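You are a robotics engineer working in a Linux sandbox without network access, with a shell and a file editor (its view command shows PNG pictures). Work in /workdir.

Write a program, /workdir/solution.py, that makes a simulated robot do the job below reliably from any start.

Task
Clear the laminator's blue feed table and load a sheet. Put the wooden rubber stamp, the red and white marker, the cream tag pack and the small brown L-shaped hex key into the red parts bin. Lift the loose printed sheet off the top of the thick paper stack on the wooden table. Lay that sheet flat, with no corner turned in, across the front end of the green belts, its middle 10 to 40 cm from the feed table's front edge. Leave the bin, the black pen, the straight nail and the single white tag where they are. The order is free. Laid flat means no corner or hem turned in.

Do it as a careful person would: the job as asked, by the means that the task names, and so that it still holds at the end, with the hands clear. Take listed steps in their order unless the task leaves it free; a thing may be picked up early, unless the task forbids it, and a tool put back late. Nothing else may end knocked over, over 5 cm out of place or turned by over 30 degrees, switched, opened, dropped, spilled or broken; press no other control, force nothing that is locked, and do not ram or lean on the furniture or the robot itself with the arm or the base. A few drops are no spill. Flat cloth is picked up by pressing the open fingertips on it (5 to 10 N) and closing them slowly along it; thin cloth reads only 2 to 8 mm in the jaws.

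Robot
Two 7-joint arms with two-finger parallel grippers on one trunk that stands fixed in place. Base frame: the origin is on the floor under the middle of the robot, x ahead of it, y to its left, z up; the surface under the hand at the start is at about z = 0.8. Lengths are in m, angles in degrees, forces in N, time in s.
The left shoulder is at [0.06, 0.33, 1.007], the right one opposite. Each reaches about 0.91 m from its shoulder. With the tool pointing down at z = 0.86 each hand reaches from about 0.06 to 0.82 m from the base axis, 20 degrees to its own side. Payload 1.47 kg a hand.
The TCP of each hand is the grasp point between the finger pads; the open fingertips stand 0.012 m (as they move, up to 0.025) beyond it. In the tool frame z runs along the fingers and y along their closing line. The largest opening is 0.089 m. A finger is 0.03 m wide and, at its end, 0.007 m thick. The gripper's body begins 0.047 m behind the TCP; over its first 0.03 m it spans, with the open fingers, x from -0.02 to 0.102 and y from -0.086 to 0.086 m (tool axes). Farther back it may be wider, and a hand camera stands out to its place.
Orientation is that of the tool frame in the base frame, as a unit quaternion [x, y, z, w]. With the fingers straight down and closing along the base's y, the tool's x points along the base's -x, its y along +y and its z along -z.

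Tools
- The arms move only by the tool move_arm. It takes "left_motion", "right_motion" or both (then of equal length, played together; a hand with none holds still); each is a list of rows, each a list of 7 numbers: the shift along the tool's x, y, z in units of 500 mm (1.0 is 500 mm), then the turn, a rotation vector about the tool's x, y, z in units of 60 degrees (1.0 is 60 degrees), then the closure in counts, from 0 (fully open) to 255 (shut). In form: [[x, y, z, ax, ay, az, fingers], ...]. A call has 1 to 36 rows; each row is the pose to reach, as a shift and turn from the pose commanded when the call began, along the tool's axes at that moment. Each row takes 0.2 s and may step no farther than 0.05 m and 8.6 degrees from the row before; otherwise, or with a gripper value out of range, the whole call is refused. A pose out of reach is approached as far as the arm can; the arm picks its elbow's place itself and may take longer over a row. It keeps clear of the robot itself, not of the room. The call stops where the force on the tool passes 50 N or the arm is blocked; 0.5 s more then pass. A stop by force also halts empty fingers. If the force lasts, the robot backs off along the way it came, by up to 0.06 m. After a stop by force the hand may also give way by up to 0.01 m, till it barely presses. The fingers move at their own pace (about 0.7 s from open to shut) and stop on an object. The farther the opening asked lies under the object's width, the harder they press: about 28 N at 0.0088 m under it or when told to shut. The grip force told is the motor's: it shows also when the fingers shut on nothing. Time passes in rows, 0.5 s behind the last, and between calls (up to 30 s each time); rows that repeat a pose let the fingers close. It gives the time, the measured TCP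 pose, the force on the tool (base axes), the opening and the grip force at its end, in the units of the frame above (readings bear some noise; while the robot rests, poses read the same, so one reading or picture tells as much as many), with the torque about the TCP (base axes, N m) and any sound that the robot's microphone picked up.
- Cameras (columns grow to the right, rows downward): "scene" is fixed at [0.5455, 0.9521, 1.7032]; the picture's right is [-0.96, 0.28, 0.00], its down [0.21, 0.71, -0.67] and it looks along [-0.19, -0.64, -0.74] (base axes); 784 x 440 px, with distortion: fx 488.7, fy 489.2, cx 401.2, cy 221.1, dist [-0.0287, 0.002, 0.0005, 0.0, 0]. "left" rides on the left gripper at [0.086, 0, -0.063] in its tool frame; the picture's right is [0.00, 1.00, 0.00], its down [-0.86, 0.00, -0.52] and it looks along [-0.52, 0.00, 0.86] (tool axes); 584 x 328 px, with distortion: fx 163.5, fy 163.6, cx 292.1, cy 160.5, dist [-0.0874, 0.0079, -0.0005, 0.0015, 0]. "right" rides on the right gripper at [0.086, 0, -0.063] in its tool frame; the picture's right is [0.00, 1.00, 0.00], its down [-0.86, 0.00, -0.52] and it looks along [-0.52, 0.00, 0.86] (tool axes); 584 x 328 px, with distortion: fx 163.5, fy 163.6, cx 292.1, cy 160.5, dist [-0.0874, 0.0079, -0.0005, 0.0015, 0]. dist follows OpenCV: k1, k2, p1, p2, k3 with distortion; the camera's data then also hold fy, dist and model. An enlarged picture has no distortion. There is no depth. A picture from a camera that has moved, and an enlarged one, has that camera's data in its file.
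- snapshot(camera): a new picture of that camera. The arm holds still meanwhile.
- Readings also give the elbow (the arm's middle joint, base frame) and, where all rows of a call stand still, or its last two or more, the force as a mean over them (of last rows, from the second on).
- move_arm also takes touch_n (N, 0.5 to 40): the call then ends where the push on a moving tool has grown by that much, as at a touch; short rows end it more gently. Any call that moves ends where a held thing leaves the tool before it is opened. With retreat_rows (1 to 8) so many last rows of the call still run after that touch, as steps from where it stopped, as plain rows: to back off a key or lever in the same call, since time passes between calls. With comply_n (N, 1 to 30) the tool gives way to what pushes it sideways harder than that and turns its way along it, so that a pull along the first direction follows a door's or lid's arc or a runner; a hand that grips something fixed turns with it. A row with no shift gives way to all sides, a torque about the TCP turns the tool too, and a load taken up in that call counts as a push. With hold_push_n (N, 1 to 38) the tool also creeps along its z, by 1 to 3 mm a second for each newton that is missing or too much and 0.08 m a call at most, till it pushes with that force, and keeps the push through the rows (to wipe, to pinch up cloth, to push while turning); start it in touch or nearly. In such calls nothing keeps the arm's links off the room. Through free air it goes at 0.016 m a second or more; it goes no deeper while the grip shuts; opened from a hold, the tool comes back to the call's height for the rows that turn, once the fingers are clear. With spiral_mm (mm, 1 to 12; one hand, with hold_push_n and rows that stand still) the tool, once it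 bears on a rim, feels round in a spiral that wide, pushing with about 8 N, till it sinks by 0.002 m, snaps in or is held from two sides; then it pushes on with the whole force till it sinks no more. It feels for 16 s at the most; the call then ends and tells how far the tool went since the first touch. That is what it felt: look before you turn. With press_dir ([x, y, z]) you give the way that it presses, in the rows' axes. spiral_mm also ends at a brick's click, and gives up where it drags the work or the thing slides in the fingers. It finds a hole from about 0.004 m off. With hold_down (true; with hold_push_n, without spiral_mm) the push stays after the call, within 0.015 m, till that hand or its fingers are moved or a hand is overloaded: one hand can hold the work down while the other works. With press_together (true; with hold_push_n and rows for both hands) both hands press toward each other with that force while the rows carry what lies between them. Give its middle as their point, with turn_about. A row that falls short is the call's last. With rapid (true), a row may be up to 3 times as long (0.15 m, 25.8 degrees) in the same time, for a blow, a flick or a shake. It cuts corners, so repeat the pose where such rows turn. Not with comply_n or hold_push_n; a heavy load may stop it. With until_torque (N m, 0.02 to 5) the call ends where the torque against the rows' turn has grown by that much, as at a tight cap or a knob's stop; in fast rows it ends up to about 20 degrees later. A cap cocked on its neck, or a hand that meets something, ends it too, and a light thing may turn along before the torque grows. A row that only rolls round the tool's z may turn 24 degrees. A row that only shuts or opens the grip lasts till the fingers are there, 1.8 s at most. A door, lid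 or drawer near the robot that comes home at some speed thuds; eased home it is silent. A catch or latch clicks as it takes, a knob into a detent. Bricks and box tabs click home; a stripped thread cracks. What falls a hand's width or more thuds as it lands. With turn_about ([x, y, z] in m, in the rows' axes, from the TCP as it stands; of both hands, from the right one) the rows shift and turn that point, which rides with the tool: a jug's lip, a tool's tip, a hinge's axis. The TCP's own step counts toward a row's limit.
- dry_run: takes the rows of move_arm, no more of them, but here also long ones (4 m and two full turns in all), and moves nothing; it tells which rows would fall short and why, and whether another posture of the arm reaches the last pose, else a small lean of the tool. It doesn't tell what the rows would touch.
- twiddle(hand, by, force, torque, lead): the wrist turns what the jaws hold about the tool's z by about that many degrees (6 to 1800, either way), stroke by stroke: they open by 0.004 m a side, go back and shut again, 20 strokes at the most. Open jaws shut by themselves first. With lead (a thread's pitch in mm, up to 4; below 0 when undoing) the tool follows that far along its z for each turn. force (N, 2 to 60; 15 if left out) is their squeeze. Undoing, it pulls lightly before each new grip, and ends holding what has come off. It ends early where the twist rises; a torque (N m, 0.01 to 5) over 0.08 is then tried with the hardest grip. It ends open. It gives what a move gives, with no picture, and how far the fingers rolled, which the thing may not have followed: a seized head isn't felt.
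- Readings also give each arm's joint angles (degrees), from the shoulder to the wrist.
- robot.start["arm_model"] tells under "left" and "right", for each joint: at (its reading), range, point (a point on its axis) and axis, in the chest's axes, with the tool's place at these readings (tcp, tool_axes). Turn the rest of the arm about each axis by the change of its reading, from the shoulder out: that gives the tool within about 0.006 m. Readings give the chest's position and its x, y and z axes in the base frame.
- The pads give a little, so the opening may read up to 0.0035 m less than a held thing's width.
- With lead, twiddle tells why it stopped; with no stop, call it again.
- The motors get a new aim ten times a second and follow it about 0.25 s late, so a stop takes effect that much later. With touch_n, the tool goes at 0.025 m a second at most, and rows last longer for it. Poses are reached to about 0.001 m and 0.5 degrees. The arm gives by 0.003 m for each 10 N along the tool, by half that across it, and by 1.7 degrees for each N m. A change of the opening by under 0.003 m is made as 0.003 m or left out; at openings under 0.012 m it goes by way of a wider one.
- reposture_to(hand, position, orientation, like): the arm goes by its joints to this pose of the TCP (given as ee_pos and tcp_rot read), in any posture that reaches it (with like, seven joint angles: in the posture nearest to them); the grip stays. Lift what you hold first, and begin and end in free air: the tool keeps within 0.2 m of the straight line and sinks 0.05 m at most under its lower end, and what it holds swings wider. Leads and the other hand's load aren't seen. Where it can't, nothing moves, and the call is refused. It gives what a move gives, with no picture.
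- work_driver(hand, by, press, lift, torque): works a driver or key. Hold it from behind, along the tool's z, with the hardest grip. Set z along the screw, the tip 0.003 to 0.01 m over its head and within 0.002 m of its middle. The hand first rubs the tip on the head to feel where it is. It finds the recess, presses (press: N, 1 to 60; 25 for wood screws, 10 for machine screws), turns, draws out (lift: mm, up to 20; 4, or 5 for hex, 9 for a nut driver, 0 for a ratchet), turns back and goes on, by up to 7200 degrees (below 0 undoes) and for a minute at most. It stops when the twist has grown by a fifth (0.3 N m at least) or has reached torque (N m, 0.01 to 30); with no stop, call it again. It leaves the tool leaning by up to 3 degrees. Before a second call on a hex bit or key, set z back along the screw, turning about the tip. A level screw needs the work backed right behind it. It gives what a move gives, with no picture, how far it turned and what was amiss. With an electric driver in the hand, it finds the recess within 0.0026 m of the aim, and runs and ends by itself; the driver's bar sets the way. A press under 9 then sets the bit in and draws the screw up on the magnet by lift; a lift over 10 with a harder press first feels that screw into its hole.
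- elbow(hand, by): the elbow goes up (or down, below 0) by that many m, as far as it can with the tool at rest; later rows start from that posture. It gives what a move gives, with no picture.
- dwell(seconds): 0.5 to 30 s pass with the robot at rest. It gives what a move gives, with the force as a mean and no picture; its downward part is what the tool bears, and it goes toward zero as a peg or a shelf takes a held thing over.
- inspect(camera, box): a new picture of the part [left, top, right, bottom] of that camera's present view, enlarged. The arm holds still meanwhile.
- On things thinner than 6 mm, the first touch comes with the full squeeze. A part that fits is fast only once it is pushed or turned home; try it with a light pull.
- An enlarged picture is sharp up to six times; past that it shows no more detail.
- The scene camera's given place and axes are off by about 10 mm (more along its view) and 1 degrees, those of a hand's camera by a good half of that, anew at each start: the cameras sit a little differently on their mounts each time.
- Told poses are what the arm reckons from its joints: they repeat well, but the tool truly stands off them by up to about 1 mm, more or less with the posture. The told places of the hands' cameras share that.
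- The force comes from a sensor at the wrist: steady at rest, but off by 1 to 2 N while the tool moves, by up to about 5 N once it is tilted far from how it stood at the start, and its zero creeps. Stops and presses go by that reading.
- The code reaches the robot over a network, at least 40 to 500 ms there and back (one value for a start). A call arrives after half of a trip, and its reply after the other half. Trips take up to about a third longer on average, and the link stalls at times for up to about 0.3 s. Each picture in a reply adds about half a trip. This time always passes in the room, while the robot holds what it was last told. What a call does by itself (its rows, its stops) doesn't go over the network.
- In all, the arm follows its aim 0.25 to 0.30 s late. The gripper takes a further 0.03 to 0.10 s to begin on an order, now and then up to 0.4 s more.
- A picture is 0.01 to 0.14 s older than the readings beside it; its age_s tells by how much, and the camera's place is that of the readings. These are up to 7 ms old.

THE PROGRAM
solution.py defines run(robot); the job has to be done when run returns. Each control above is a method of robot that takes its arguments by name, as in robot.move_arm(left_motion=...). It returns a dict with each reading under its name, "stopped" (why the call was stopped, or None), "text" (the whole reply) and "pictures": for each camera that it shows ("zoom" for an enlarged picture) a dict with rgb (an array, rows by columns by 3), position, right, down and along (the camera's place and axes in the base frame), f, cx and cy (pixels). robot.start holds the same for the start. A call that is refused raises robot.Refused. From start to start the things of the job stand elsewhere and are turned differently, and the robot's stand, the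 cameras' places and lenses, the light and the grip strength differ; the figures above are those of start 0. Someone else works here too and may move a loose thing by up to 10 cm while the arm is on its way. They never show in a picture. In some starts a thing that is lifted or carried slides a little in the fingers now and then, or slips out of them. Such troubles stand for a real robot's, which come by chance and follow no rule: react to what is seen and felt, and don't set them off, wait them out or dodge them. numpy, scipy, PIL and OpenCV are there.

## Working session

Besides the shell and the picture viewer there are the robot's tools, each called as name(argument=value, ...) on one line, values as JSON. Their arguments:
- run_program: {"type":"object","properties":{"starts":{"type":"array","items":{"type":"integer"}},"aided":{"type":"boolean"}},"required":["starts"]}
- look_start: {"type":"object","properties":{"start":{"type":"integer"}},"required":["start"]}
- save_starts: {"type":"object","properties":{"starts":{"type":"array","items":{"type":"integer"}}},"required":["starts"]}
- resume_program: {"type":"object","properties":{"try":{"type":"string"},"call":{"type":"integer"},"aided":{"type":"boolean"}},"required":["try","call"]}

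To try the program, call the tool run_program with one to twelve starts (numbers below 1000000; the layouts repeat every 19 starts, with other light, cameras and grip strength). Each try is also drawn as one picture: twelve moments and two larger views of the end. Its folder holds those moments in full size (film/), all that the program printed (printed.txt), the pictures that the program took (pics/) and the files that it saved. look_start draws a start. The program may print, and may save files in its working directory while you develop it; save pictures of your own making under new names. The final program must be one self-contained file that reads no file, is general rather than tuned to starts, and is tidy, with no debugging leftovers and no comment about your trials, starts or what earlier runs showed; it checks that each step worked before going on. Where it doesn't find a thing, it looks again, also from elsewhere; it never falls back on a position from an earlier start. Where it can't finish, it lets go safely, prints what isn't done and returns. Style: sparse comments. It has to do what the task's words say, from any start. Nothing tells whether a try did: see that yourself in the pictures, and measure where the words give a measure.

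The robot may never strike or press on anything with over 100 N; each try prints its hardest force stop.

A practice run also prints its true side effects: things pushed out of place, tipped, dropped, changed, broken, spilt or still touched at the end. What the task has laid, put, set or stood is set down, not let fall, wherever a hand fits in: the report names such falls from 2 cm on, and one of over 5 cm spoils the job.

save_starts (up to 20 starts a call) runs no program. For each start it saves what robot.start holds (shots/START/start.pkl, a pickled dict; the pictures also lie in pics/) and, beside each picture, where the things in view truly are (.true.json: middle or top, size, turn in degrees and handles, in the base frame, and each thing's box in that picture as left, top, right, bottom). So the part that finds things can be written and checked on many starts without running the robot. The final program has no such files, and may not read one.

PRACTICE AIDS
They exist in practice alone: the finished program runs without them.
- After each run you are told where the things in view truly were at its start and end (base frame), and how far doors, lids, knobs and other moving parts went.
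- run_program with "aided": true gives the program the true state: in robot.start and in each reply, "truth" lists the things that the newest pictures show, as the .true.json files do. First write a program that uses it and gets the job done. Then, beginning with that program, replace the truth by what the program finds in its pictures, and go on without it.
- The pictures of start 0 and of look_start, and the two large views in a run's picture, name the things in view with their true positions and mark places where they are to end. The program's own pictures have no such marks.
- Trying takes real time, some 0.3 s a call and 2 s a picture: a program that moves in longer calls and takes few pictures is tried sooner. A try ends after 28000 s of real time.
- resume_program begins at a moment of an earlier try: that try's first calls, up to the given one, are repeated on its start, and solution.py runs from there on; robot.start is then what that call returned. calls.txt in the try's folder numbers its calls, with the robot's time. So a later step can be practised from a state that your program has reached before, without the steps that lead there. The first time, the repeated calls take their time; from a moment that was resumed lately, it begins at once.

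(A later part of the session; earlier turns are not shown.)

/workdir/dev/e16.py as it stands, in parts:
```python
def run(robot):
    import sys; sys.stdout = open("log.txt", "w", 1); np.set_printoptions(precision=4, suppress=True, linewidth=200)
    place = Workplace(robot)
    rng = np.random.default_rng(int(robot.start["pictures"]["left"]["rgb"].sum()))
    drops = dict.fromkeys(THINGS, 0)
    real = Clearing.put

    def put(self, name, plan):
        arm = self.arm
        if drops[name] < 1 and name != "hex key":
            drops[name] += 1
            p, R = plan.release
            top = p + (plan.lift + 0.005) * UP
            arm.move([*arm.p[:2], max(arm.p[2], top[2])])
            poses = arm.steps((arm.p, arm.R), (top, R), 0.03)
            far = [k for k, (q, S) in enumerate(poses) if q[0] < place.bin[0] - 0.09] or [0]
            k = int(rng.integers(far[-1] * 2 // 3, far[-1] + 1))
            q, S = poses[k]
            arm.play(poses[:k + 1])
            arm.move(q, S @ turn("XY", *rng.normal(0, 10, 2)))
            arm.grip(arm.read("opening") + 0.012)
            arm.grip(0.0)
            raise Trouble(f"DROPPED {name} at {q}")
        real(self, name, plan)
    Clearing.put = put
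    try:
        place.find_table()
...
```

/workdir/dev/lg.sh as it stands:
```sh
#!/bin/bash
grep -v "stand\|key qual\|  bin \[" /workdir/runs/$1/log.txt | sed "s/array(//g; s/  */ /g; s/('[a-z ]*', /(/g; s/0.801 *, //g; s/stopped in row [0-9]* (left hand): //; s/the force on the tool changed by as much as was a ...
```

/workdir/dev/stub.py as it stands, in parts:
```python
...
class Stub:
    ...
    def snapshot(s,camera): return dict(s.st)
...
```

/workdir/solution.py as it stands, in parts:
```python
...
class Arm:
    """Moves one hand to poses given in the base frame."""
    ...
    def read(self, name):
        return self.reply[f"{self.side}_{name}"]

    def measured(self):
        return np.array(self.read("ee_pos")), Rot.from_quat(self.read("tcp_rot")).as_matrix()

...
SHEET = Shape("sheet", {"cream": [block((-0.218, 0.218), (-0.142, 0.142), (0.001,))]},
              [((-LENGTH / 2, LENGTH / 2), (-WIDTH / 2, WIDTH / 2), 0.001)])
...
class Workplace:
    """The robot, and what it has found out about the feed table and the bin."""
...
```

run_program(starts=[19,20,26,32,33,39], aided=true)

```text
start 19: the program ran to its end; ended at 481 s after 215 calls; force stops 0; side effects: none; picture: runs/031_start19/film.png
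truly, at the start (base frame, m): rubber stamp middle [0.51, -0.108, 0.84], turned -102.0 degrees; parts bin middle [0.73, 0.11, 0.864], turned 0.0 degrees; hex key middle [0.545, 0.225, 0.803], turned 74.0 degrees; outsize tag pack middle [0.335, -0.037, 0.819], turned -83.0 degrees; marker pen middle [0.44, -0.02, 0.809], turned 0.0 degrees; printed sheet middle [0.395, 0.711, 1.048], its own corners [[0.2, 0.905, 1.048], [0.291, 0.457, 1.048], [0.59, 0.518, 1.048], [0.499, 0.966, 1.048]], 100% lying open; feed belts top [0.44, 0.115, 0.802], turned -90.0 degrees; front belt roller middle [0.254, 0.116, 0.774], turned to 0.0 degrees (shut 0.0, open 360.0)
truly, at the end (base frame, m): rubber stamp middle [0.719, 0.03, 0.829], turned -137.0 degrees; parts bin middle [0.731, 0.11, 0.864], turned 0.0 degrees; outsize tag pack middle [0.723, 0.097, 0.837], turned 178.0 degrees; marker pen middle [0.748, 0.089, 0.815], turned 118.0 degrees; printed sheet middle [0.395, 0.711, 1.048], its own corners [[0.2, 0.905, 1.048], [0.291, 0.457, 1.048], [0.59, 0.518, 1.048], [0.499, 0.966, 1.048]], 100% lying open; feed belts top [0.44, 0.115, 0.802], turned -90.0 degrees
truly, parts that move: front belt roller turns from 0 (shut) to 360 (open) degrees: 0 at the start, 0 to 0 on the way, 0 at the end; side guide slides from 0 (shut) to 30 (open) mm: 0 at the start, 0 to 0 on the way, 0 at the end; guide clamp screw turns from 0 (shut) to 180 (open) degrees: 0 at the start, 0 to 0 on the way, 0 at the end; knee stop slides from 0 (shut) to 8 (open) mm: 0 at the start, 0 to 0 on the way, 0 at the end; conveyor belts slides from 0 (shut) to 500000 (open) mm: 0 at the start, 0 to 0 on the way, -0 at the end

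start 20: the program ran to its end; ended at 436 s after 180 calls; force stops 0; side effects: none; picture: runs/031_start20/film.png
truly, at the start (base frame, m): rubber stamp middle [0.5, 0.326, 0.84], turned -81.0 degrees; parts bin middle [0.73, 0.21, 0.864], turned 0.0 degrees; hex key middle [0.587, 0.32, 0.803], turned -29.0 degrees; outsize tag pack middle [0.322, 0.209, 0.819], turned -11.0 degrees; marker pen middle [0.468, 0.05, 0.809], turned 161.0 degrees; printed sheet middle [0.395, 0.811, 1.048], its own corners [[0.2, 1.005, 1.048], [0.291, 0.557, 1.048], [0.59, 0.618, 1.048], [0.499, 1.066, 1.048]], 100% lying open; feed belts top [0.44, 0.215, 0.802], turned -90.0 degrees
truly, at the end (base frame, m): rubber stamp middle [0.742, 0.14, 0.837], turned 14.0 degrees; parts bin middle [0.73, 0.21, 0.864], turned 0.0 degrees; hex key middle [0.731, 0.248, 0.807], turned 156.0 degrees; outsize tag pack middle [0.714, 0.188, 0.836], turned -143.0 degrees; marker pen middle [0.738, 0.187, 0.814], turned 114.0 degrees; printed sheet middle [0.395, 0.811, 1.048], its own corners [[0.2, 1.005, 1.048], [0.291, 0.557, 1.048], [0.59, 0.618, 1.048], [0.499, 1.066, 1.048]], 100% lying open; feed belts top [0.44, 0.215, 0.802], turned -90.0 degrees
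truly, parts that move: front belt roller turns from 0 (shut) to 360 (open) degrees: 0 at the start, 0 to 0 on the way, 0 at the end; side guide slides from 0 (shut) to 30 (open) mm: 0 at the start, 0 to 0 on the way, 0 at the end; guide clamp screw turns from 0 (shut) to 180 (open) degrees: 0 at the start, 0 to 0 on the way, 0 at the end; knee stop slides from 0 (shut) to 8 (open) mm: 0 at the start, 0 to 0 on the way, 0 at the end; conveyor belts slides from 0 (shut) to 500000 (open) mm: 0 at the start, 0 to 0.1 on the way, 0.1 at the end

start 26: the program ran to its end; ended at 525 s after 236 calls; force stops 0; side effects: none; picture: runs/031_start26/film.png
truly, at the start (base frame, m): rubber stamp middle [0.545, 0.161, 0.84], turned 123.0 degrees; parts bin middle [0.73, 0.11, 0.864], turned 0.0 degrees; hex key middle [0.362, 0.023, 0.803], turned 131.0 degrees; outsize tag pack middle [0.433, 0.321, 0.819], turned 9.0 degrees; marker pen middle [0.447, 0.18, 0.809], turned 3.0 degrees; printed sheet middle [0.395, 0.711, 1.048], its own corners [[0.2, 0.905, 1.048], [0.291, 0.457, 1.048], [0.59, 0.518, 1.048], [0.499, 0.966, 1.048]], 100% lying open; feed belts top [0.44, 0.115, 0.802], turned -90.0 degrees; guide clamp screw middle [0.5, 0.488, 0.859], turned to 0.0 degrees (shut 0.0, open 180.0); front belt roller middle [0.254, 0.116, 0.774], turned to 0.0 degrees (shut 0.0, open 360.0); printed sheet bundle middle [0.394, 0.741, 1.032], turned -79.0 degrees; blank tag middle [0.487, 0.411, 0.8], its own corners [[0.434, 0.421, 0.8], [0.443, 0.38, 0.8], [0.539, 0.401, 0.8], [0.53, 0.442, 0.8]], 100% lying open
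truly, at the end (base frame, m): rubber stamp middle [0.72, 0.04, 0.828], turned 170.0 degrees; parts bin middle [0.73, 0.11, 0.864], turned 0.0 degrees; outsize tag pack middle [0.725, 0.109, 0.823], turned -44.0 degrees; marker pen middle [0.739, 0.152, 0.84], turned -134.0 degrees; printed sheet middle [0.395, 0.711, 1.048], its own corners [[0.2, 0.905, 1.048], [0.291, 0.457, 1.048], [0.59, 0.518, 1.048], [0.499, 0.966, 1.048]], 100% lying open; feed belts top [0.44, 0.115, 0.802], turned -90.0 degrees
truly, parts that move: guide clamp screw turns from 0 (shut) to 180 (open) degrees: 0 at the start, 0 to 0 on the way, 0 at the end; front belt roller turns from 0 (shut) to 360 (open) degrees: 0 at the start, 0 to 0 on the way, 0 at the end; side guide slides from 0 (shut) to 30 (open) mm: 0 at the start, 0 to 0 on the way, 0 at the end; knee stop slides from 0 (shut) to 8 (open) mm: 0 at the start, 0 to 0 on the way, 0 at the end; conveyor belts slides from 0 (shut) to 500000 (open) mm: 0 at the start, 0 to 0.1 on the way, 0 at the end

start 32: the program ran to its end; ended at 521 s after 245 calls; force stops 0; side effects: rubber stamp was let fall 4 cm into its place; picture: runs/031_start32/film.png
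truly, at the start (base frame, m): rubber stamp middle [0.522, 0.218, 0.84], turned 151.0 degrees; parts bin middle [0.78, 0.06, 0.864], turned 0.0 degrees; hex key middle [0.363, 0.067, 0.803], turned -172.0 degrees; outsize tag pack middle [0.493, 0.125, 0.819], turned -165.0 degrees; marker pen middle [0.555, -0.089, 0.809], turned -27.0 degrees; printed sheet middle [0.445, 0.661, 1.048], its own corners [[0.25, 0.855, 1.048], [0.341, 0.407, 1.048], [0.64, 0.468, 1.048], [0.549, 0.916, 1.048]], 100% lying open; feed belts top [0.49, 0.065, 0.802], turned -90.0 degrees; front belt roller middle [0.304, 0.066, 0.774], turned to 0.0 degrees (shut 0.0, open 360.0)
truly, at the end (base frame, m): rubber stamp middle [0.768, -0.018, 0.821], turned 87.0 degrees; parts bin middle [0.782, 0.056, 0.864], turned 1.0 degrees; hex key middle [0.804, 0.067, 0.814], turned 170.0 degrees; outsize tag pack middle [0.744, 0.065, 0.851], turned 55.0 degrees; marker pen middle [0.814, 0.029, 0.816], turned -74.0 degrees; printed sheet middle [0.445, 0.661, 1.043], its own corners [[0.25, 0.855, 1.043], [0.341, 0.407, 1.043], [0.64, 0.468, 1.043], [0.549, 0.916, 1.043]], 100% lying open; feed belts top [0.49, 0.065, 0.802], turned -90.0 degrees
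truly, parts that move: front belt roller turns from 0 (shut) to 360 (open) degrees: 0 at the start, 0 to 0 on the way, 0 at the end; side guide slides from 0 (shut) to 30 (open) mm: 0 at the start, 0 to 0 on the way, 0 at the end; guide clamp screw turns from 0 (shut) to 180 (open) degrees: 0 at the start, 0 to 0 on the way, 0 at the end; conveyor belts slides from 0 (shut) to 500000 (open) mm: 0 at the start, 0 to 0 on the way, -0 at the end

start 33: the program ran to its end; ended at 432 s after 198 calls; force stops 0; side effects: none; picture: runs/031_start33/film.png
truly, at the start (base frame, m): rubber stamp middle [0.492, 0.156, 0.84], turned 6.0 degrees; parts bin middle [0.73, 0.16, 0.864], turned 0.0 degrees; hex key middle [0.444, 0.373, 0.803], turned -96.0 degrees; outsize tag pack middle [0.394, 0.22, 0.819], turned 22.0 degrees; marker pen middle [0.548, 0.03, 0.809], turned 1.0 degrees; printed sheet middle [0.395, 0.761, 1.048], its own corners [[0.2, 0.955, 1.048], [0.291, 0.507, 1.048], [0.59, 0.568, 1.048], [0.499, 1.016, 1.048]], 100% lying open; feed belts top [0.44, 0.165, 0.802], turned -90.0 degrees; guide clamp screw middle [0.5, 0.538, 0.859], turned to 0.0 degrees (shut 0.0, open 180.0); printed sheet bundle middle [0.394, 0.791, 1.032], turned -79.0 degrees; printed sheet bundle middle [0.395, 0.791, 1.009], turned -78.0 degrees; printed sheet bundle middle [0.396, 0.791, 0.987], turned -79.0 degrees; printed sheet bundle middle [0.395, 0.791, 0.964], turned -79.0 degrees; blank tag middle [0.487, 0.461, 0.8], its own corners [[0.434, 0.471, 0.8], [0.443, 0.43, 0.8], [0.539, 0.451, 0.8], [0.53, 0.492, 0.8]], 100% lying open; printed sheet bundle middle [0.395, 0.791, 0.941], turned -79.0 degrees; side guide middle [0.576, 0.447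, 0.823], slid to 0.0 (shut 0.0, open 0.03); pen cap middle [0.551, 0.443, 0.805], turned -89.0 degrees
truly, at the end (base frame, m): rubber stamp middle [0.728, 0.11, 0.828], turned -54.0 degrees; parts bin middle [0.73, 0.16, 0.864], turned 0.0 degrees; hex key middle [0.753, 0.178, 0.807], turned -151.0 degrees; outsize tag pack middle [0.737, 0.199, 0.836], turned 46.0 degrees; marker pen middle [0.735, 0.148, 0.814], turned 124.0 degrees; printed sheet middle [0.395, 0.761, 1.048], its own corners [[0.2, 0.955, 1.048], [0.291, 0.507, 1.048], [0.59, 0.568, 1.048], [0.499, 1.016, 1.048]], 100% lying open; feed belts top [0.44, 0.165, 0.802], turned -90.0 degrees
truly, parts that move: guide clamp screw turns from 0 (shut) to 180 (open) degrees: 0 at the start, 0 to 0 on the way, 0 at the end; side guide slides from 0 (shut) to 30 (open) mm: 0 at the start, 0 to 0 on the way, 0 at the end; front belt roller turns from 0 (shut) to 360 (open) degrees: 0 at the start, 0 to 0 on the way, 0 at the end; conveyor belts slides from 0 (shut) to 500000 (open) mm: 0 at the start, 0 to 0 on the way, -0 at the end

start 39: the program ran to its end; ended at 403 s after 182 calls; force stops 0; side effects: none; picture: runs/031_start39/film.png
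truly, at the start (base frame, m): rubber stamp middle [0.5, 0.326, 0.84], turned -81.0 degrees; parts bin middle [0.73, 0.21, 0.864], turned 0.0 degrees; hex key middle [0.587, 0.32, 0.803], turned -29.0 degrees; outsize tag pack middle [0.322, 0.209, 0.819], turned -11.0 degrees; marker pen middle [0.468, 0.05, 0.809], turned 161.0 degrees; printed sheet middle [0.395, 0.811, 1.048], its own corners [[0.2, 1.005, 1.048], [0.291, 0.557, 1.048], [0.59, 0.618, 1.048], [0.499, 1.066, 1.048]], 100% lying open; feed belts top [0.44, 0.215, 0.802], turned -90.0 degrees; guide clamp screw middle [0.5, 0.588, 0.859], turned to 0.0 degrees (shut 0.0, open 180.0)
truly, at the end (base frame, m): rubber stamp middle [0.724, 0.153, 0.829], turned -91.0 degrees; parts bin middle [0.73, 0.21, 0.864], turned 0.0 degrees; outsize tag pack middle [0.74, 0.246, 0.835], turned 47.0 degrees; marker pen middle [0.731, 0.207, 0.815], turned -61.0 degrees; printed sheet middle [0.395, 0.811, 1.048], its own corners [[0.2, 1.005, 1.048], [0.291, 0.557, 1.048], [0.59, 0.618, 1.048], [0.499, 1.066, 1.048]], 100% lying open; feed belts top [0.44, 0.215, 0.802], turned -90.0 degrees
truly, parts that move: guide clamp screw turns from 0 (shut) to 180 (open) degrees: 0 at the start, 0 to 0 on the way, 0 at the end; front belt roller turns from 0 (shut) to 360 (open) degrees: 0 at the start, 0 to 0 on the way, 0 at the end; side guide slides from 0 (shut) to 30 (open) mm: 0 at the start, 0 to 0 on the way, 0 at the end; conveyor belts slides from 0 (shut) to 500000 (open) mm: 0 at the start, 0 to 0.1 on the way, 0.1 at the end
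```

```bash
cd /workdir; for d in runs/031_*; do echo == $d; grep -E "Trying|Stopped|Not done|Done|short|rake|shifted|50 N" $d/log.txt | cut -c1-170; done; dev/lg.sh 031_start32 190 | tail -42
```

```text
== runs/031_start19
Trying again: the marker was missed.
Trying again: DROPPED marker at [0.6146 0.0404 0.9827].
Trying again: DROPPED tag pack at [0.5217 0.0256 0.9892].
Trying again: the tag pack slipped out.
Trying again: DROPPED stamp at [0.6329 0.0257 1.0273].
Done.
== runs/031_start20
Trying again: DROPPED marker at [0.586  0.1276 0.981 ].
Trying again: DROPPED tag pack at [0.6206 0.2069 0.9888].
Trying again: DROPPED stamp at [0.632  0.2866 1.0263].
Done.
== runs/031_start26
Trying again: DROPPED marker at [0.6179 0.1454 0.9823].
Trying again: DROPPED tag pack at [0.6377 0.1614 0.9986].
Trying again: DROPPED stamp at [0.5973 0.158  1.026 ].
Trying again: the marker slipped out.
Trying again: the stamp slipped out.
   raked [0.0634 0.108  0.0037] [1.4, 1.1, 0.8]
   rake marker [0.6674 0.2914 0.8316] [-0.1025 -0.1775  0.    ] [-0.2588 -0.9659  0.    ] [ 0.5947 -0.1593 -0.788 ] [-1.4, 21.3, 8.7, 133.8, -10.6, -13.3, -88.2]
   raked [0. 0. 0.] [0.7, 0.7, 0.3]
   rake marker [0.6538 0.2779 0.8316] [-0.0825 -0.1429  0.    ] [-0. -1.  0.] [ 0.6157 -0.     -0.788 ] [-8.4, 18.1, 27.1, 127.8, -96.0, 17.3, 15.1]
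Done.
== runs/031_start32
Trying again: DROPPED marker at [ 0.6452 -0.0298  0.9852].
Trying again: DROPPED tag pack at [0.6814 0.0918 0.9883].
Trying again: DROPPED stamp at [0.6468 0.1131 1.0258].
Trying again: there is no room for the hand round the marker.
   raked [0.0165 0.0279 0.0003] [-0.3, -0.3, -0.3]
   rake stamp [0.7057 0.2133 0.842 ] [-0.1025 -0.1775  0.    ] [ 0.7006 -0.4045  0.5878] [ 0.509  -0.2939 -0.809 ] [14.1, 24.8, 11.3, 124.1, 5.9, -4.5, -13.3]
Trying again: there is no way down into the bin for the stamp.
Done.
== runs/031_start33
   shifted [ 0.08   -0.1173  0.    ] 0.0031
Trying again: DROPPED marker at [0.6266 0.0899 0.9824].
Trying again: DROPPED tag pack at [0.5833 0.1883 0.9889].
Trying again: DROPPED stamp at [0.6235 0.1267 1.0265].
Done.
== runs/031_start39
Trying again: DROPPED marker at [0.6096 0.1446 0.9809].
Trying again: DROPPED tag pack at [0.5735 0.1731 0.9973].
Trying again: DROPPED stamp at [0.6264 0.2256 1.0266].
Done.
 lifted 0.0312 [-1.3, 28.1, 33.1, 84.1, -6.2, 67.7, -61.4] [0.2368, 0.3052, 1.2451]
 over bin 0.7200736648250461 [14.7, 58.5, 20.4, 35.8, -8.0, 59.0, -26.6] [0.322, 0.2431, 1.1179]
 stop left touch [0.7933, 0.0028, 0.9004] [0.2, -0.7, 1.6] 0.0304
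 put [-0.0011 -0.0008 0.0357] 0.0304 [0.2, -0.7, 1.6]
plan stamp on its side [-149. 0. 0. 38. 33. -18. -15. 10. 18.] [25. -1. 5. 5. 4.] 0 0.049
 over bin 0.8436317780580076 [18.8, 53.2, 4.9, 41.6, -16.8, 61.2, 8.4] [0.3099, 0.2399, 1.141]
 stop left touch [0.808, 0.0867, 0.9084] [0.5, 0.4, 0.2] 0.0304
 put [ 0.0004 -0.0002 0.0378] 0.0304 [0.5, 0.4, 0.2]
plan stamp on its side [-82. -3. 0. 21. -59. -51. -20. 4. 24.] [25. 3. 12. 6. 2.] 0 0.049
 over bin 0.5 [13.7, 55.2, 19.2, 41.7, -5.8, 55.5, -27.9] [0.317, 0.249, 1.133]
 stop left touch [0.7938, 0.0054, 0.9035] [-0.4, -0.9, 0.4] 0.0304
 put [0.0004 0.0002 0.0252] 0.0304 [-0.4, -0.9, 0.4]
plan stamp on its side [-220. -1. 0. 24. -53. -46. -20. 2. 23.] [25. 3. 9. 5. 0.] 0 0.049
 over bin 0.4586381541924592 [14.5, 56.5, 17.3, 38.7, -4.3, 57.4, -24.3] [0.319, 0.247, 1.127]
 stop left touch [0.797, 0.0107, 0.9038] [-0.1, -0.5, -0.1] 0.0304
 put [0.0005 0.0002 0.0272] 0.0304 [-0.1, -0.5, -0.1]
plan stamp on its side [-123. 1. 0. 24. -53. -46. -20. 2. 23.] [25. 4. 9. 4. -0.] 0 0.049
Trying again: there is no way down into the bin for the stamp.
 stop left touch [0.6032, 0.0493, 0.8304] [0.1, -0.2, 0.1] 0.0304
 in bin stamp None [0.7809 0.0558 0.805 0.9024]
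survey {'stamp': ([ 0.6057, 0.0654, -92.6577]))}
plan stamp on its side [-174. 10. 0. -19. -59. -178. 11. 4. 38.] [23. -0. 14. 6. 9.] -180 0.049
close stamp [ 0.1359 -0.5531 0. -0.4775] 
 down [0. 0. 0.] [0.1, -0.3, 0.1]
 gripped [0. 0. 0.] 0.0312 [0.0, -0.1, 0.1]
 lifted 0.0312 [16.8, 32.8, 18.8, 71.4, -18.6, 82.7, 123.4] [0.247, 0.256, 1.226]
 over bin 0.7578038521142351 [18.2, 56.7, 26.7, 38.0, -32.0, 70.0, 37.6] [0.3101, 0.223, 1.129]
 stop left touch [0.7546, -0.0023, 0.8737] [-0.2, -0.2, -0.6] 0.0312
 put [-0.0002 -0.0001 -0.0014] 0.0312 [-0.2, -0.2, -0.6]
 in bin stamp [ 0.77 -0.0108 0.8413 175.0156] [ 0.7624 -0.0043 0.8413 -178.376 ]
survey {}
Done.
END scene rubber stamp [0.768, -0.018, 0.821]
END scene parts bin [0.782, 0.056, 0.864]
END scene hex key [0.804, 0.067, 0.814]
END scene outsize tag pack [0.744, 0.065, 0.851]
END scene marker pen [0.814, 0.029, 0.816]
END left rubber stamp [0.768, -0.018, 0.821]
END left parts bin [0.782, 0.056, 0.864]
END left hex key [0.804, 0.067, 0.814]
END left outsize tag pack [0.744, 0.065, 0.851]
END left marker pen [0.814, 0.029, 0.816]
```

```bash
cd /workdir && python3 - <<'E'
s=open('dev/e16.py').read()
s=s.replace("    place = Workplace(robot)\n","""    place = Workplace(robot)
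    count = [0]; real_play = Arm.play; real_rep = Arm.reposture
    def watch(self, what):
        count[0] += 1
        if self.side != "left": return
        p, R = self.measured()
        line_ = f"W {count[0]} {what} t {self.reply['time_s']:.0f} tcp {p} wrist {p - 0.247 * R[:, 2]} elbow {self.read('elbow')} q {self.read('joint angles')}"
        if count[0] % 6 == 0 or count[0] < 12:
            T = robot.snapshot(camera="scene")["truth"]
            line_ += " SHEET " + str([t["centre"] for t in T if "sheet" in t["name"]])
        print(line_)
    def play(self, poses, **o):
        r = real_play(self, poses, **o); watch(self, "play"); return r
    def rep(self, *a, **o):
        r = real_rep(self, *a, **o); watch(self, "rep"); return r
    Arm.play = play; Arm.reposture = rep
""")
open('dev/e17.py','w').write(s)
E
cat src/[a-y]_*.py dev/e17.py > solution.py
```

```text
(no output)
```

run_program(starts=[32], aided=true)

```text
start 32: the program ran to its end; ended at 366 s after 210 calls; force stops 0; side effects: none; picture: runs/032_start32/film.png
truly, at the start (base frame, m): rubber stamp middle [0.522, 0.218, 0.84], turned 151.0 degrees; parts bin middle [0.78, 0.06, 0.864], turned 0.0 degrees; hex key middle [0.363, 0.067, 0.803], turned -172.0 degrees; outsize tag pack middle [0.493, 0.125, 0.819], turned -165.0 degrees; marker pen middle [0.555, -0.089, 0.809], turned -27.0 degrees; printed sheet middle [0.445, 0.661, 1.048], its own corners [[0.25, 0.855, 1.048], [0.341, 0.407, 1.048], [0.64, 0.468, 1.048], [0.549, 0.916, 1.048]], 100% lying open; feed belts top [0.49, 0.065, 0.802], turned -90.0 degrees; front belt roller middle [0.304, 0.066, 0.774], turned to 0.0 degrees (shut 0.0, open 360.0)
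truly, at the end (base frame, m): rubber stamp middle [0.784, 0.01, 0.821], turned 33.0 degrees; parts bin middle [0.78, 0.06, 0.864], turned 0.0 degrees; hex key middle [0.802, 0.07, 0.814], turned 172.0 degrees; outsize tag pack middle [0.748, 0.072, 0.851], turned 29.0 degrees; marker pen middle [0.811, 0.037, 0.816], turned -75.0 degrees; printed sheet middle [0.445, 0.661, 1.043], its own corners [[0.25, 0.855, 1.043], [0.341, 0.407, 1.043], [0.64, 0.468, 1.043], [0.549, 0.916, 1.043]], 100% lying open; feed belts top [0.49, 0.065, 0.802], turned -90.0 degrees
truly, parts that move: front belt roller turns from 0 (shut) to 360 (open) degrees: 0 at the start, 0 to 0 on the way, 0 at the end; side guide slides from 0 (shut) to 30 (open) mm: 0 at the start, 0 to 0 on the way, 0 at the end; guide clamp screw turns from 0 (shut) to 180 (open) degrees: 0 at the start, 0 to 0 on the way, 0 at the end; conveyor belts slides from 0 (shut) to 500000 (open) mm: 0 at the start, 0 to 0 on the way, 0 at the end
```

```bash
cd /workdir && grep "^W" runs/032_start32/log.txt | grep SHEET | sed 's/.*t \([0-9]*\) tcp.*SHEET/\1/' | cut -c1-120 | awk '{k=$0; sub(/^[0-9]+/,"",k); if(k!=p) print; p=k}'; grep "^W" runs/032_start32/log.txt | head -14 | cut -c1-230
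```

```text
6 [[0.445, 0.661, 1.048]]
171 [[0.445, 0.661, 1.043]]
W 2 rep t 6 tcp [0.4202 0.1495 1.2395] wrist [0.4211 0.2338 1.4717] elbow [0.052, 0.3549, 1.3029] q [36.2, -13.9, -17.1, 89.2, 15.0, 97.2, -67.6] SHEET [[0.445, 0.661, 1.048]]
W 3 play t 9 tcp [0.4944 0.0693 0.9896] wrist [0.4945 0.0688 1.2366] elbow [0.1299, 0.282, 1.2919] q [41.4, 6.4, -11.0, 105.6, 1.3, 68.2, -119.8] SHEET [[0.445, 0.661, 1.048]]
W 4 play t 10 tcp [0.4956 0.0698 1.    ] wrist [0.4956 0.0698 1.247 ] elbow [0.1289, 0.2829, 1.2931] q [41.2, 6.2, -10.9, 104.2, 1.2, 69.8, -119.8] SHEET [[0.445, 0.661, 1.048]]
W 5 play t 13 tcp [0.5148 0.0101 1.1204] wrist [0.515  0.095  1.3523] elbow [0.1359, 0.2821, 1.291] q [39.5, 7.6, -12.7, 87.0, 20.1, 77.0, -65.8] SHEET [[0.445, 0.661, 1.048]]
W 6 play t 17 tcp [0.6655 0.0693 1.06  ] wrist [0.5263 0.0949 1.2624] elbow [0.151, 0.2569, 1.281] q [51.0, 13.6, -28.6, 100.8, -3.6, 33.2, 17.4] SHEET [[0.445, 0.661, 1.048]]
W 7 play t 20 tcp [0.3952 0.0205 1.2503] wrist [0.31   0.0215 1.4822] elbow [0.073, 0.3272, 1.3039] q [64.6, -8.4, -11.6, 83.7, -17.5, 91.6, 50.4] SHEET [[0.445, 0.661, 1.048]]
W 8 play t 22 tcp [0.4953 0.0202 0.9794] wrist [ 0.4739 -0.0166  1.2227] elbow [0.1381, 0.2391, 1.28] q [58.3, 13.9, -21.1, 98.7, -5.2, 69.7, 99.5] SHEET [[0.445, 0.661, 1.048]]
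W 9 play t 24 tcp [0.4951 0.0203 1.0003] wrist [ 0.4737 -0.0165  1.2436] elbow [0.1362, 0.2431, 1.2811] q [58.2, 13.2, -21.0, 96.3, -5.4, 72.8, 99.2] SHEET [[0.445, 0.661, 1.048]]
W 10 play t 26 tcp [0.515  0.1502 1.1203] wrist [0.5147 0.0666 1.3527] elbow [0.144, 0.257, 1.283] q [53.7, 12.4, -27.6, 78.4, -12.2, 99.2, 115.2] SHEET [[0.445, 0.661, 1.048]]
W 11 play t 30 tcp [0.5131 0.1442 1.1198] wrist [0.5124 0.0602 1.3521] elbow [0.1441, 0.2549, 1.2831] q [54.0, 12.7, -27.3, 78.1, -12.1, 99.5, 115.7] SHEET [[0.445, 0.661, 1.048]]
W 12 play t 36 tcp [0.5123 0.0043 1.12  ] wrist [0.5134 0.0892 1.3519] elbow [0.1311, 0.2678, 1.2891] q [59.6, 9.1, -34.8, 86.6, 23.8, 78.0, -67.8] SHEET [[0.445, 0.661, 1.048]]
W 13 play t 44 tcp [0.3806 0.056  0.8976] wrist [0.3805 0.0555 1.1446] elbow [0.0899, 0.315, 1.3026] q [62.0, -4.2, -21.2, 133.5, -2.1, 50.5, 18.9]
W 14 play t 46 tcp [0.3806 0.0558 0.8775] wrist [0.3805 0.0553 1.1245] elbow [0.095, 0.3051, 1.302] q [61.8, -2.0, -21.2, 134.9, -1.1, 47.0, 16.7]
W 15 play t 48 tcp [0.381  0.0555 0.8312] wrist [0.3809 0.055  1.0782] elbow [0.109, 0.2781, 1.2957] q [61.1, 3.9, -20.5, 137.4, 2.0, 38.9, 14.4]
```

```bash
cd /workdir && grep -v "^W\|stand\|key qual" runs/032_start32/log.txt | grep -n "rake\|Trying\|plan" | tail -8 | cut -c1-160;  grep "^W" runs/032_start32/log.txt | awk '$2>=75 && $2<=100' | cut -c1-200 | sed 's/  */ /g' | grep -n "SHEET" | cut -c1-20; grep "^W" runs/032_start32/log.txt | awk '$5>=150 && $5<=172' | sed 's/  */ /g' | cut -c1-220
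```

```text
34:plan tag pack [-91.  23. -25.   4.  18. 131.   3.  -2.  18.] [18.  6. 15.  7.  7.] -180 0.057
39:Trying again: DROPPED tag pack at [0.6818 0.0888 0.9917].
43:plan tag pack on its end [-149.   21.    0.  -28.    8.  179.    0.    0.    7.] [-13.  10.  17.  18.  17.] -180 0.056
44:plan tag pack on its end [206.  11.   0. -30.  30. 181.   4.   1.   5.] [-11.   8.  15.   9.  16.] 180 0.049
45:plan stamp [ 80.  23.   0. -12. -13. -79.  -0.  -0.   6.] [47.  8. 31. 13. 12.] 80 0.049
50:Trying again: DROPPED stamp at [0.6651 0.1143 1.0258].
54:plan tag pack on its end [  7.  20.   0. -29.   4.   0.  -0.  -0.   7.] [13. 11. 16. 17. 19.] 0 0.056
65:plan stamp on its side [ 22.  10.   0.  21. -64. -52. -21.   3.  10.] [36.  2.  9.  5.  3.] 0 0.049
4:W 78 play t 216 tc
10:W 84 play t 238 t
16:W 90 play t 248 t
22:W 96 play t 266 t
W 53 play t 151 tcp [ 0.6355 -0.0182 0.9783] wrist [0.5589 0.0743 1.1942] elbow [0.213, 0.2831, 1.258] q [9.8, 22.8, 22.2, 97.7, 3.8, 33.8, -24.5]
W 54 play t 153 tcp [0.7954 0.0492 0.985 ] wrist [0.7224 0.1568 1.195 ] elbow [0.3231, 0.2849, 1.1391] q [4.6, 54.6, 26.5, 46.8, -1.9, 56.2, -66.3] SHEET [[0.445, 0.661, 1.048]]
W 55 play t 160 tcp [0.7951 0.0489 0.8531] wrist [0.722 0.1563 1.0631] elbow [0.3361, 0.295, 1.1141] q [2.5, 59.8, 26.4, 60.1, -1.9, 38.9, -69.9]
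W 56 play t 162 tcp [0.7949 0.0489 0.8382] wrist [0.7216 0.1561 1.0483] elbow [0.3378, 0.2939, 1.1082] q [2.5, 61.1, 26.3, 60.3, -2.0, 37.5, -70.4]
W 57 play t 164 tcp [0.7949 0.0489 0.8382] wrist [0.7216 0.1561 1.0483] elbow [0.3378, 0.2939, 1.1082] q [2.5, 61.0, 26.3, 60.3, -2.0, 37.5, -70.4]
W 58 play t 166 tcp [0.7946 0.0488 0.868 ] wrist [0.7213 0.156 1.0781] elbow [0.3331, 0.2951, 1.1202] q [2.5, 58.6, 26.5, 59.7, -1.9, 40.3, -69.5]
W 59 play t 168 tcp [0.7947 0.0494 1.0007] wrist [0.7214 0.1566 1.2108] elbow [0.3228, 0.2821, 1.138] q [5.3, 54.7, 26.3, 43.8, -2.0, 58.8, -65.8]
W 60 play t 171 tcp [0.6622 0.0663 1.0602] wrist [0.5224 0.0903 1.2624] elbow [0.162, 0.2849, 1.283] q [22.2, 11.9, 3.6, 100.6, -17.3, 34.7, 26.9] SHEET [[0.445, 0.661, 1.043]]
```

```bash
cd /workdir && cat > dev/t27.py <<'E'
import re,glob,numpy as np
for f in sorted(glob.glob('/workdir/runs/02[06]_*/log.txt')+glob.glob('/workdir/runs/03[12]_*/log.txt')):
    L=open(f).read().split('\n'); t=[l for l in L if l.startswith('table')][0].split(); front,mid=float(t[1]),float(t[2])
    edge=np.linspace([front+0.10,mid+0.342,1.048],[front+0.4,mid+0.403,1.048],30)
    edge=np.vstack([edge,np.linspace(edge[0],[front+0.01,mid+0.79,1.048],30)])
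    best=[]
    for l in L:
        m=re.search(r'\[([-\d., ]+)\] \[([-\d., ]+)\]$',l)
        if m and any(k in l for k in('over bin','lifted','stand')):
            q=eval(m[1]); e=np.array(eval(m[2]))
            best.append((np.linalg.norm(edge-e,axis=1).min(),l.split()[0],e.round(2),q[2]))
    b=min(best,key=lambda b:b[0]); ed=[l for l in L if l.startswith('edge')]
    print(f.split('/')[-2],int(f.split('start')[1].split('/')[0])%19,round(front,2),round(mid,2),round(b[0],3),b[1:],ed[0][5:] if ed else '')
E
python3 dev/t27.py; grep "^W" runs/032_start32/log.txt | awk '$2>=44 && $2<=54' | sed 's/  */ /g' | cut -c1-190
```

```text
020_start114 0 0.19 0.11 0.17 ('over', array([0.33, 0.32, 1.14]), 65.5) [  0.4418   0.4876   1.0449 101.3099]
020_start115 1 0.19 0.21 0.256 ('over', array([0.3 , 0.34, 1.18]), 30.0) [  0.4418   0.5872   1.0456 101.411 ]
020_start116 2 0.19 0.11 0.214 ('over', array([0.3 , 0.28, 1.17]), 13.9) [  0.4419   0.4855   1.0462 101.3953]
020_start117 3 0.19 0.12 0.191 ('over', array([0.32, 0.3 , 1.16]), 35.2) [  0.4419   0.4873   1.0461 101.4966]
020_start118 4 0.19 0.17 0.232 ('over', array([0.31, 0.31, 1.17]), 25.2) [  0.4418   0.538    1.0459 101.3099]
020_start119 5 0.19 0.15 0.222 ('over', array([0.29, 0.33, 1.2 ]), 30.4) [  0.4428   0.537    1.0471 101.4451]
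020_start120 6 0.19 0.17 0.232 ('over', array([0.3 , 0.31, 1.18]), 24.1) [  0.4427   0.5367   1.0488 101.3099]
020_start121 7 0.19 0.11 0.198 ('over', array([0.31, 0.3 , 1.16]), 28.7) [  0.4414   0.4867   1.0471 101.489 ]
020_start126 12 0.19 0.12 0.154 ('over', array([0.32, 0.35, 1.15]), 70.2) [  0.4431   0.488    1.0431 101.5138]
020_start127 13 0.24 0.06 0.15 ('over', array([0.32, 0.28, 1.13]), 29.7) [  0.4936   0.4368   1.0431 101.5834]
020_start128 14 0.19 0.16 0.212 ('over', array([0.31, 0.34, 1.17]), 37.8) [  0.4428   0.5363   1.0464 101.5601]
020_start131 17 0.19 0.12 0.221 ('over', array([0.3 , 0.28, 1.18]), 24.3) [  0.4414   0.4875   1.047  101.3099]
026_start122 8 0.19 0.12 0.202 ('over', array([0.31, 0.29, 1.16]), 45.7) [  0.4428   0.4879   1.0466 101.3099]
026_start123 9 0.19 0.17 0.23 ('over', array([0.31, 0.31, 1.17]), 36.5) [  0.4398   0.5381   1.0433 101.646 ]
026_start133 0 0.19 0.12 0.214 ('over', array([0.3 , 0.29, 1.17]), 17.1) [  0.4424   0.4866   1.0475 101.5278]
026_start134 1 0.19 0.22 0.253 ('over', array([0.3 , 0.34, 1.18]), 35.5) [  0.442    0.5877   1.045  101.7064]
026_start135 2 0.19 0.12 0.174 ('over', array([0.32, 0.32, 1.15]), 53.4) [  0.4412   0.4877   1.0457 101.3099]
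026_start137 4 0.19 0.17 0.239 ('over', array([0.3 , 0.31, 1.18]), 18.9) [  0.4432   0.5373   1.0471 101.4493]
026_start138 5 0.19 0.16 0.256 ('over', array([0.3 , 0.29, 1.18]), 3.4) [  0.4421   0.5365   1.0464 101.489 ]
026_start140 7 0.19 0.11 0.199 ('over', array([0.31, 0.3 , 1.17]), 27.8) [  0.4409   0.4876   1.0446 101.3099]
026_start145 12 0.19 0.11 0.193 ('over', array([0.3 , 0.32, 1.18]), 34.1) [  0.4411   0.4875   1.0452 101.6845]
026_start146 13 0.24 0.06 0.151 ('over', array([0.32, 0.29, 1.14]), 29.5) [  0.4936   0.4364   1.0444 101.489 ]
026_start147 14 0.19 0.17 0.214 ('over', array([0.31, 0.34, 1.17]), 37.5) [  0.4416   0.5367   1.0479 101.1804]
026_start150 17 0.19 0.11 0.217 ('over', array([0.31, 0.28, 1.17]), 27.6) [  0.4422   0.4875   1.0465 101.4025]
031_start19 0 0.19 0.12 0.239 ('over', array([0.28, 0.27, 1.2 ]), -7.0) 
031_start20 1 0.19 0.22 0.209 ('over', array([0.3 , 0.39, 1.18]), 52.8) 
031_start26 7 0.19 0.12 0.219 ('over', array([0.32, 0.26, 1.14]), 50.6) 
031_start32 13 0.24 0.06 0.156 ('over', array([0.32, 0.28, 1.14]), 26.1) 
031_start33 14 0.19 0.16 0.229 ('over', array([0.31, 0.31, 1.17]), 41.9) 
031_start39 1 0.19 0.22 0.238 ('lifted', array([0.22, 0.43, 1.24]), 55.9) 
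032_start32 13 0.24 0.06 0.153 ('over', array([0.32, 0.28, 1.14]), 26.5) 
W 44 play t 121 tcp [0.6627 0.0663 1.06 ] wrist [0.5221 0.0911 1.2615] elbow [0.156, 0.2721, 1.2831] q [37.3, 12.1, -12.9, 101.1, -11.2, 33.4, 23.2]
W 45 play t 124 tcp [0.5124 0.0059 1.1202] wrist [0.5126 0.0915 1.3519] elbow [0.1379, 0.2882, 1.2911] q [28.3, 7.3, 0.1, 87.4, 18.3, 76.1, -64.3]
W 46 play t 130 tcp [0.5123 0.1463 1.1196] wrist [0.5121 0.0627 1.352 ] elbow [0.156, 0.2779, 1.284] q [25.8, 11.3, 6.2, 78.2, -18.2, 100.9, 120.5]
W 47 play t 139 tcp [ 0.6369 -0.0188 0.9019] wrist [0.5598 0.0729 1.1179] elbow [0.2371, 0.2759, 1.24] q [11.2, 28.8, 20.6, 102.4, 2.7, 23.4, -24.9]
W 48 play t 141 tcp [ 0.6351 -0.0179 0.8815] wrist [0.559 0.0743 1.0976] elbow [0.244, 0.2752, 1.2349] q [11.0, 30.4, 20.8, 103.6, 2.6, 20.8, -25.9] SHEET [[0.445, 0.661, 1.048]]
W 49 play t 144 tcp [ 0.6354 -0.0181 0.836 ] wrist [0.5594 0.0742 1.0521] elbow [0.262, 0.27, 1.217] q [11.8, 35.3, 19.9, 104.3, 1.7, 15.3, -26.3]
W 50 play t 146 tcp [ 0.6357 -0.0182 0.8314] wrist [0.5597 0.0741 1.0475] elbow [0.2631, 0.269, 1.215] q [11.9, 35.9, 19.8, 104.3, 1.6, 14.8, -26.3]
W 51 play t 148 tcp [ 0.6358 -0.0182 0.8315] wrist [0.5592 0.0743 1.0474] elbow [0.2629, 0.2689, 1.2163] q [11.9, 35.9, 19.8, 104.3, 1.6, 14.8, -26.3]
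W 52 play t 149 tcp [ 0.6355 -0.0181 0.8521] wrist [0.5595 0.0742 1.0682] elbow [0.255, 0.272, 1.224] q [11.5, 33.5, 20.3, 104.2, 2.0, 17.2, -26.1]
W 53 play t 151 tcp [ 0.6355 -0.0182 0.9783] wrist [0.5589 0.0743 1.1942] elbow [0.213, 0.2831, 1.258] q [9.8, 22.8, 22.2, 97.7, 3.8, 33.8, -24.5]
W 54 play t 153 tcp [0.7954 0.0492 0.985 ] wrist [0.7224 0.1568 1.195 ] elbow [0.3231, 0.2849, 1.1391] q [4.6, 54.6, 26.5, 46.8, -1.9, 56.2, -66.3] SHEET [[0.445, 0.661, 1.048]]
```

```bash
cd /workdir && ls && ls src dev && wc -l src/*.py && cat build.sh && cat src/a_head.py src/b_arm.py
```

```text
build.sh
dev
m.png
m2.png
m_left_0.png
m_left_12.png
m_left_18.png
m_left_6.png
m_right_0.png
m_right_12.png
m_right_18.png
m_right_6.png
m_scene_0.png
m_scene_12.png
m_scene_18.png
m_scene_6.png
pics
runs
shots
solution.py
src
start0
summ.py
dev:
cal.py
col.py
e1.py
e10.py
e11.py
e12.py
e13.py
e14.py
e15.py
e16.py
e17.py
e2.py
e3.py
e4.py
e5.py
e6.py
e7.py
e8.py
e9.py
g.py
g2.py
g3.py
g4.py
kin.py
ks.py
ld.py
ld2.py
ld3.py
lg.sh
lib0.py
m12.npy
mont.py
place0.py
sm.sh
solution_013.py
solution_017.py
solution_020.py
solution_026.py
src_027
stub.py
t1.py
t2.py
t20.py
t21.py
t22.py
t23.py
t24.py
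t25.py
t26.py
t27.py
t3.py
t4.py
t5.py
t6.py
t7.py
t8.py

src:
a_head.py
b_arm.py
c_view.py
d_see.py
d_sheet.py
e_plan.py
f_job.py
g_clear.py
h_load.py
z_run.py
   43 src/a_head.py
   76 src/b_arm.py
  149 src/c_view.py
  322 src/d_see.py
   43 src/d_sheet.py
  205 src/e_plan.py
   98 src/f_job.py
  276 src/g_clear.py
  135 src/h_load.py
   13 src/z_run.py
 1360 total
#!/bin/bash
cd /workdir
if [ "$1" = final ]; then cat src/[a-z]_*.py | grep -v '#dbg$' > solution.py; else cat src/[a-z]_*.py > solution.py; fi
python3 -m pyflakes solution.py 2>/dev/null; python3 -c "import ast;ast.parse(open('/workdir/solution.py').read())"
"""Clears the laminator's feed table into the parts bin and lays the loose sheet across the belts."""
from dataclasses import dataclass

import cv2
import numpy as np
from scipy import ndimage as ndi
from scipy.optimize import differential_evolution, least_squares, minimize
from scipy.spatial.transform import Rotation as Rot
from scipy.stats import theilslopes

TABLE = 0.801
UP = np.array([0.0, 0.0, 1.0])
SHOULDER = {"left": np.array([0.06, 0.33, 1.007]), "right": np.array([0.06, -0.33, 1.007])}
OPEN = 0.089


class Trouble(Exception):
    """A step that cannot be carried out."""


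def turn(axes, *degrees):
    angles = np.stack(np.broadcast_arrays(*degrees), -1)
    matrices = Rot.from_euler(axes, angles.reshape(-1, len(axes)), degrees=True).as_matrix()
    return matrices.reshape(*angles.shape[:-1], 3, 3)


def wrap(angle, period=360.0):
    return (angle + period / 2) % period - period / 2


def facing(yaw, pitch=0.0):
    """Tool axes with the fingers down and the camera on the side `yaw`; pitch raises the camera."""
    return turn("ZXY", yaw, 180.0, pitch)


def heading(vector):
    return np.degrees(np.arctan2(vector[..., 1], vector[..., 0]))


def line(a, b, spacing=0.007):
    return np.linspace(a, b, int(np.linalg.norm(np.subtract(a, b)) / spacing) + 2)


# ---------------------------------------------------------------- arms

class Arm:
    """Moves one hand to poses given in the base frame."""

    def __init__(self, robot, side):
        self.robot, self.side = robot, side
        self.reply = robot.start
        self.width = OPEN
        self.p, self.R = self.measured()

    def read(self, name):
        return self.reply[f"{self.side}_{name}"]

    def measured(self):
        return np.array(self.read("ee_pos")), Rot.from_quat(self.read("tcp_rot")).as_matrix()

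    def settle(self, p, R):
        """Takes (p, R) as the commanded pose if the hand got there, else the measured pose."""
        q, S = self.measured()
        miss, twist = np.linalg.norm(q - p), np.degrees(Rot.from_matrix(R.T @ S).magnitude())
        stopped = self.reply["stopped"]
        self.p, self.R = (q, S) if stopped or miss > 0.003 or twist > 1.5 else (p, R)
        return not stopped and miss < 0.008 and twist < 3

    def rows(self, poses):
        count = int(np.clip(round(255 * (1 - self.width / OPEN)), 0, 255))
        return [[*(self.R.T @ (p - self.p) / 0.5).tolist(),
                 *(Rot.from_matrix(self.R.T @ R).as_rotvec(degrees=True) / 60).tolist(), count] for p, R in poses]

    def play(self, poses, **options):
        for i in range(0, len(poses), 36):
            part = poses[i:i + 36]
            self.reply = self.robot.move_arm(**{f"{self.side}_motion": self.rows(part)}, **options)
            if self.reply["stopped"]: print("   stop", self.side, self.reply["stopped"][:90], self.read("ee_pos"), self.read("wrist_force"), self.read("opening"))  #dbg
            if not self.settle(*part[-1]):
                if not self.reply["stopped"]: print("   short", part[-1][0], self.read("ee_pos"), self.read("joint angles"))  #dbg
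                return False
        return True

    def steps(self, start, end, step):
        """Poses along a straight line; the wrist rolls the way round that keeps off its limit."""
        (p0, R0), (p1, R1) = start, end
        swing = 0.0
        if max(R0[2, 2], R1[2, 2]) < -0.6:
            out = [heading(p - SHOULDER[self.side]) for p in (p0, p1)]
            yaw = [o + wrap(heading(R[:, 0]) - o) for o, R in zip(out, (R0, R1))]
            swing = yaw[1] - yaw[0] if Rot.from_matrix(R0.T @ R1).magnitude() > 0.6 else 0.0
        rest = Rot.from_matrix(R0.T @ turn("Z", -swing) @ R1).as_rotvec()
        angle = abs(swing) + np.degrees(np.linalg.norm(rest))
        n = int(max(np.linalg.norm(p1 - p0) / step, angle / min(8.0, 250 * step + 1))) + 1
        return [(p0 + (p1 - p0) * k, turn("Z", swing * k) @ R0 @ Rot.from_rotvec(rest * k).as_matrix())
                for k in np.arange(1, n + 1) / n]

    def follow(self, waypoints, step=0.04, **options):
        poses = [(self.p, self.R)]
        for p, R in waypoints:
            poses += self.steps(poses[-1], (np.asarray(p, float), R), step)
        return self.play(poses[1:] + poses[-1:], **options)

    def move(self, p, R=None, step=0.04, **options):
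        return self.follow([(p, self.R if R is None else R)], step, **options)

    def grip(self, width, **options):
        self.width = width
        self.play([(self.p, self.R)] * 6, **options)

    def reposture(self, p, R, like):
        try:
            self.reply = self.robot.reposture_to(hand=self.side, position=np.asarray(p, float).tolist(),
                                                 orientation=Rot.from_matrix(R).as_quat().tolist(), like=like)
        except self.robot.Refused:
            return self.move(p, R)
        return self.settle(np.asarray(p, float), R)
```

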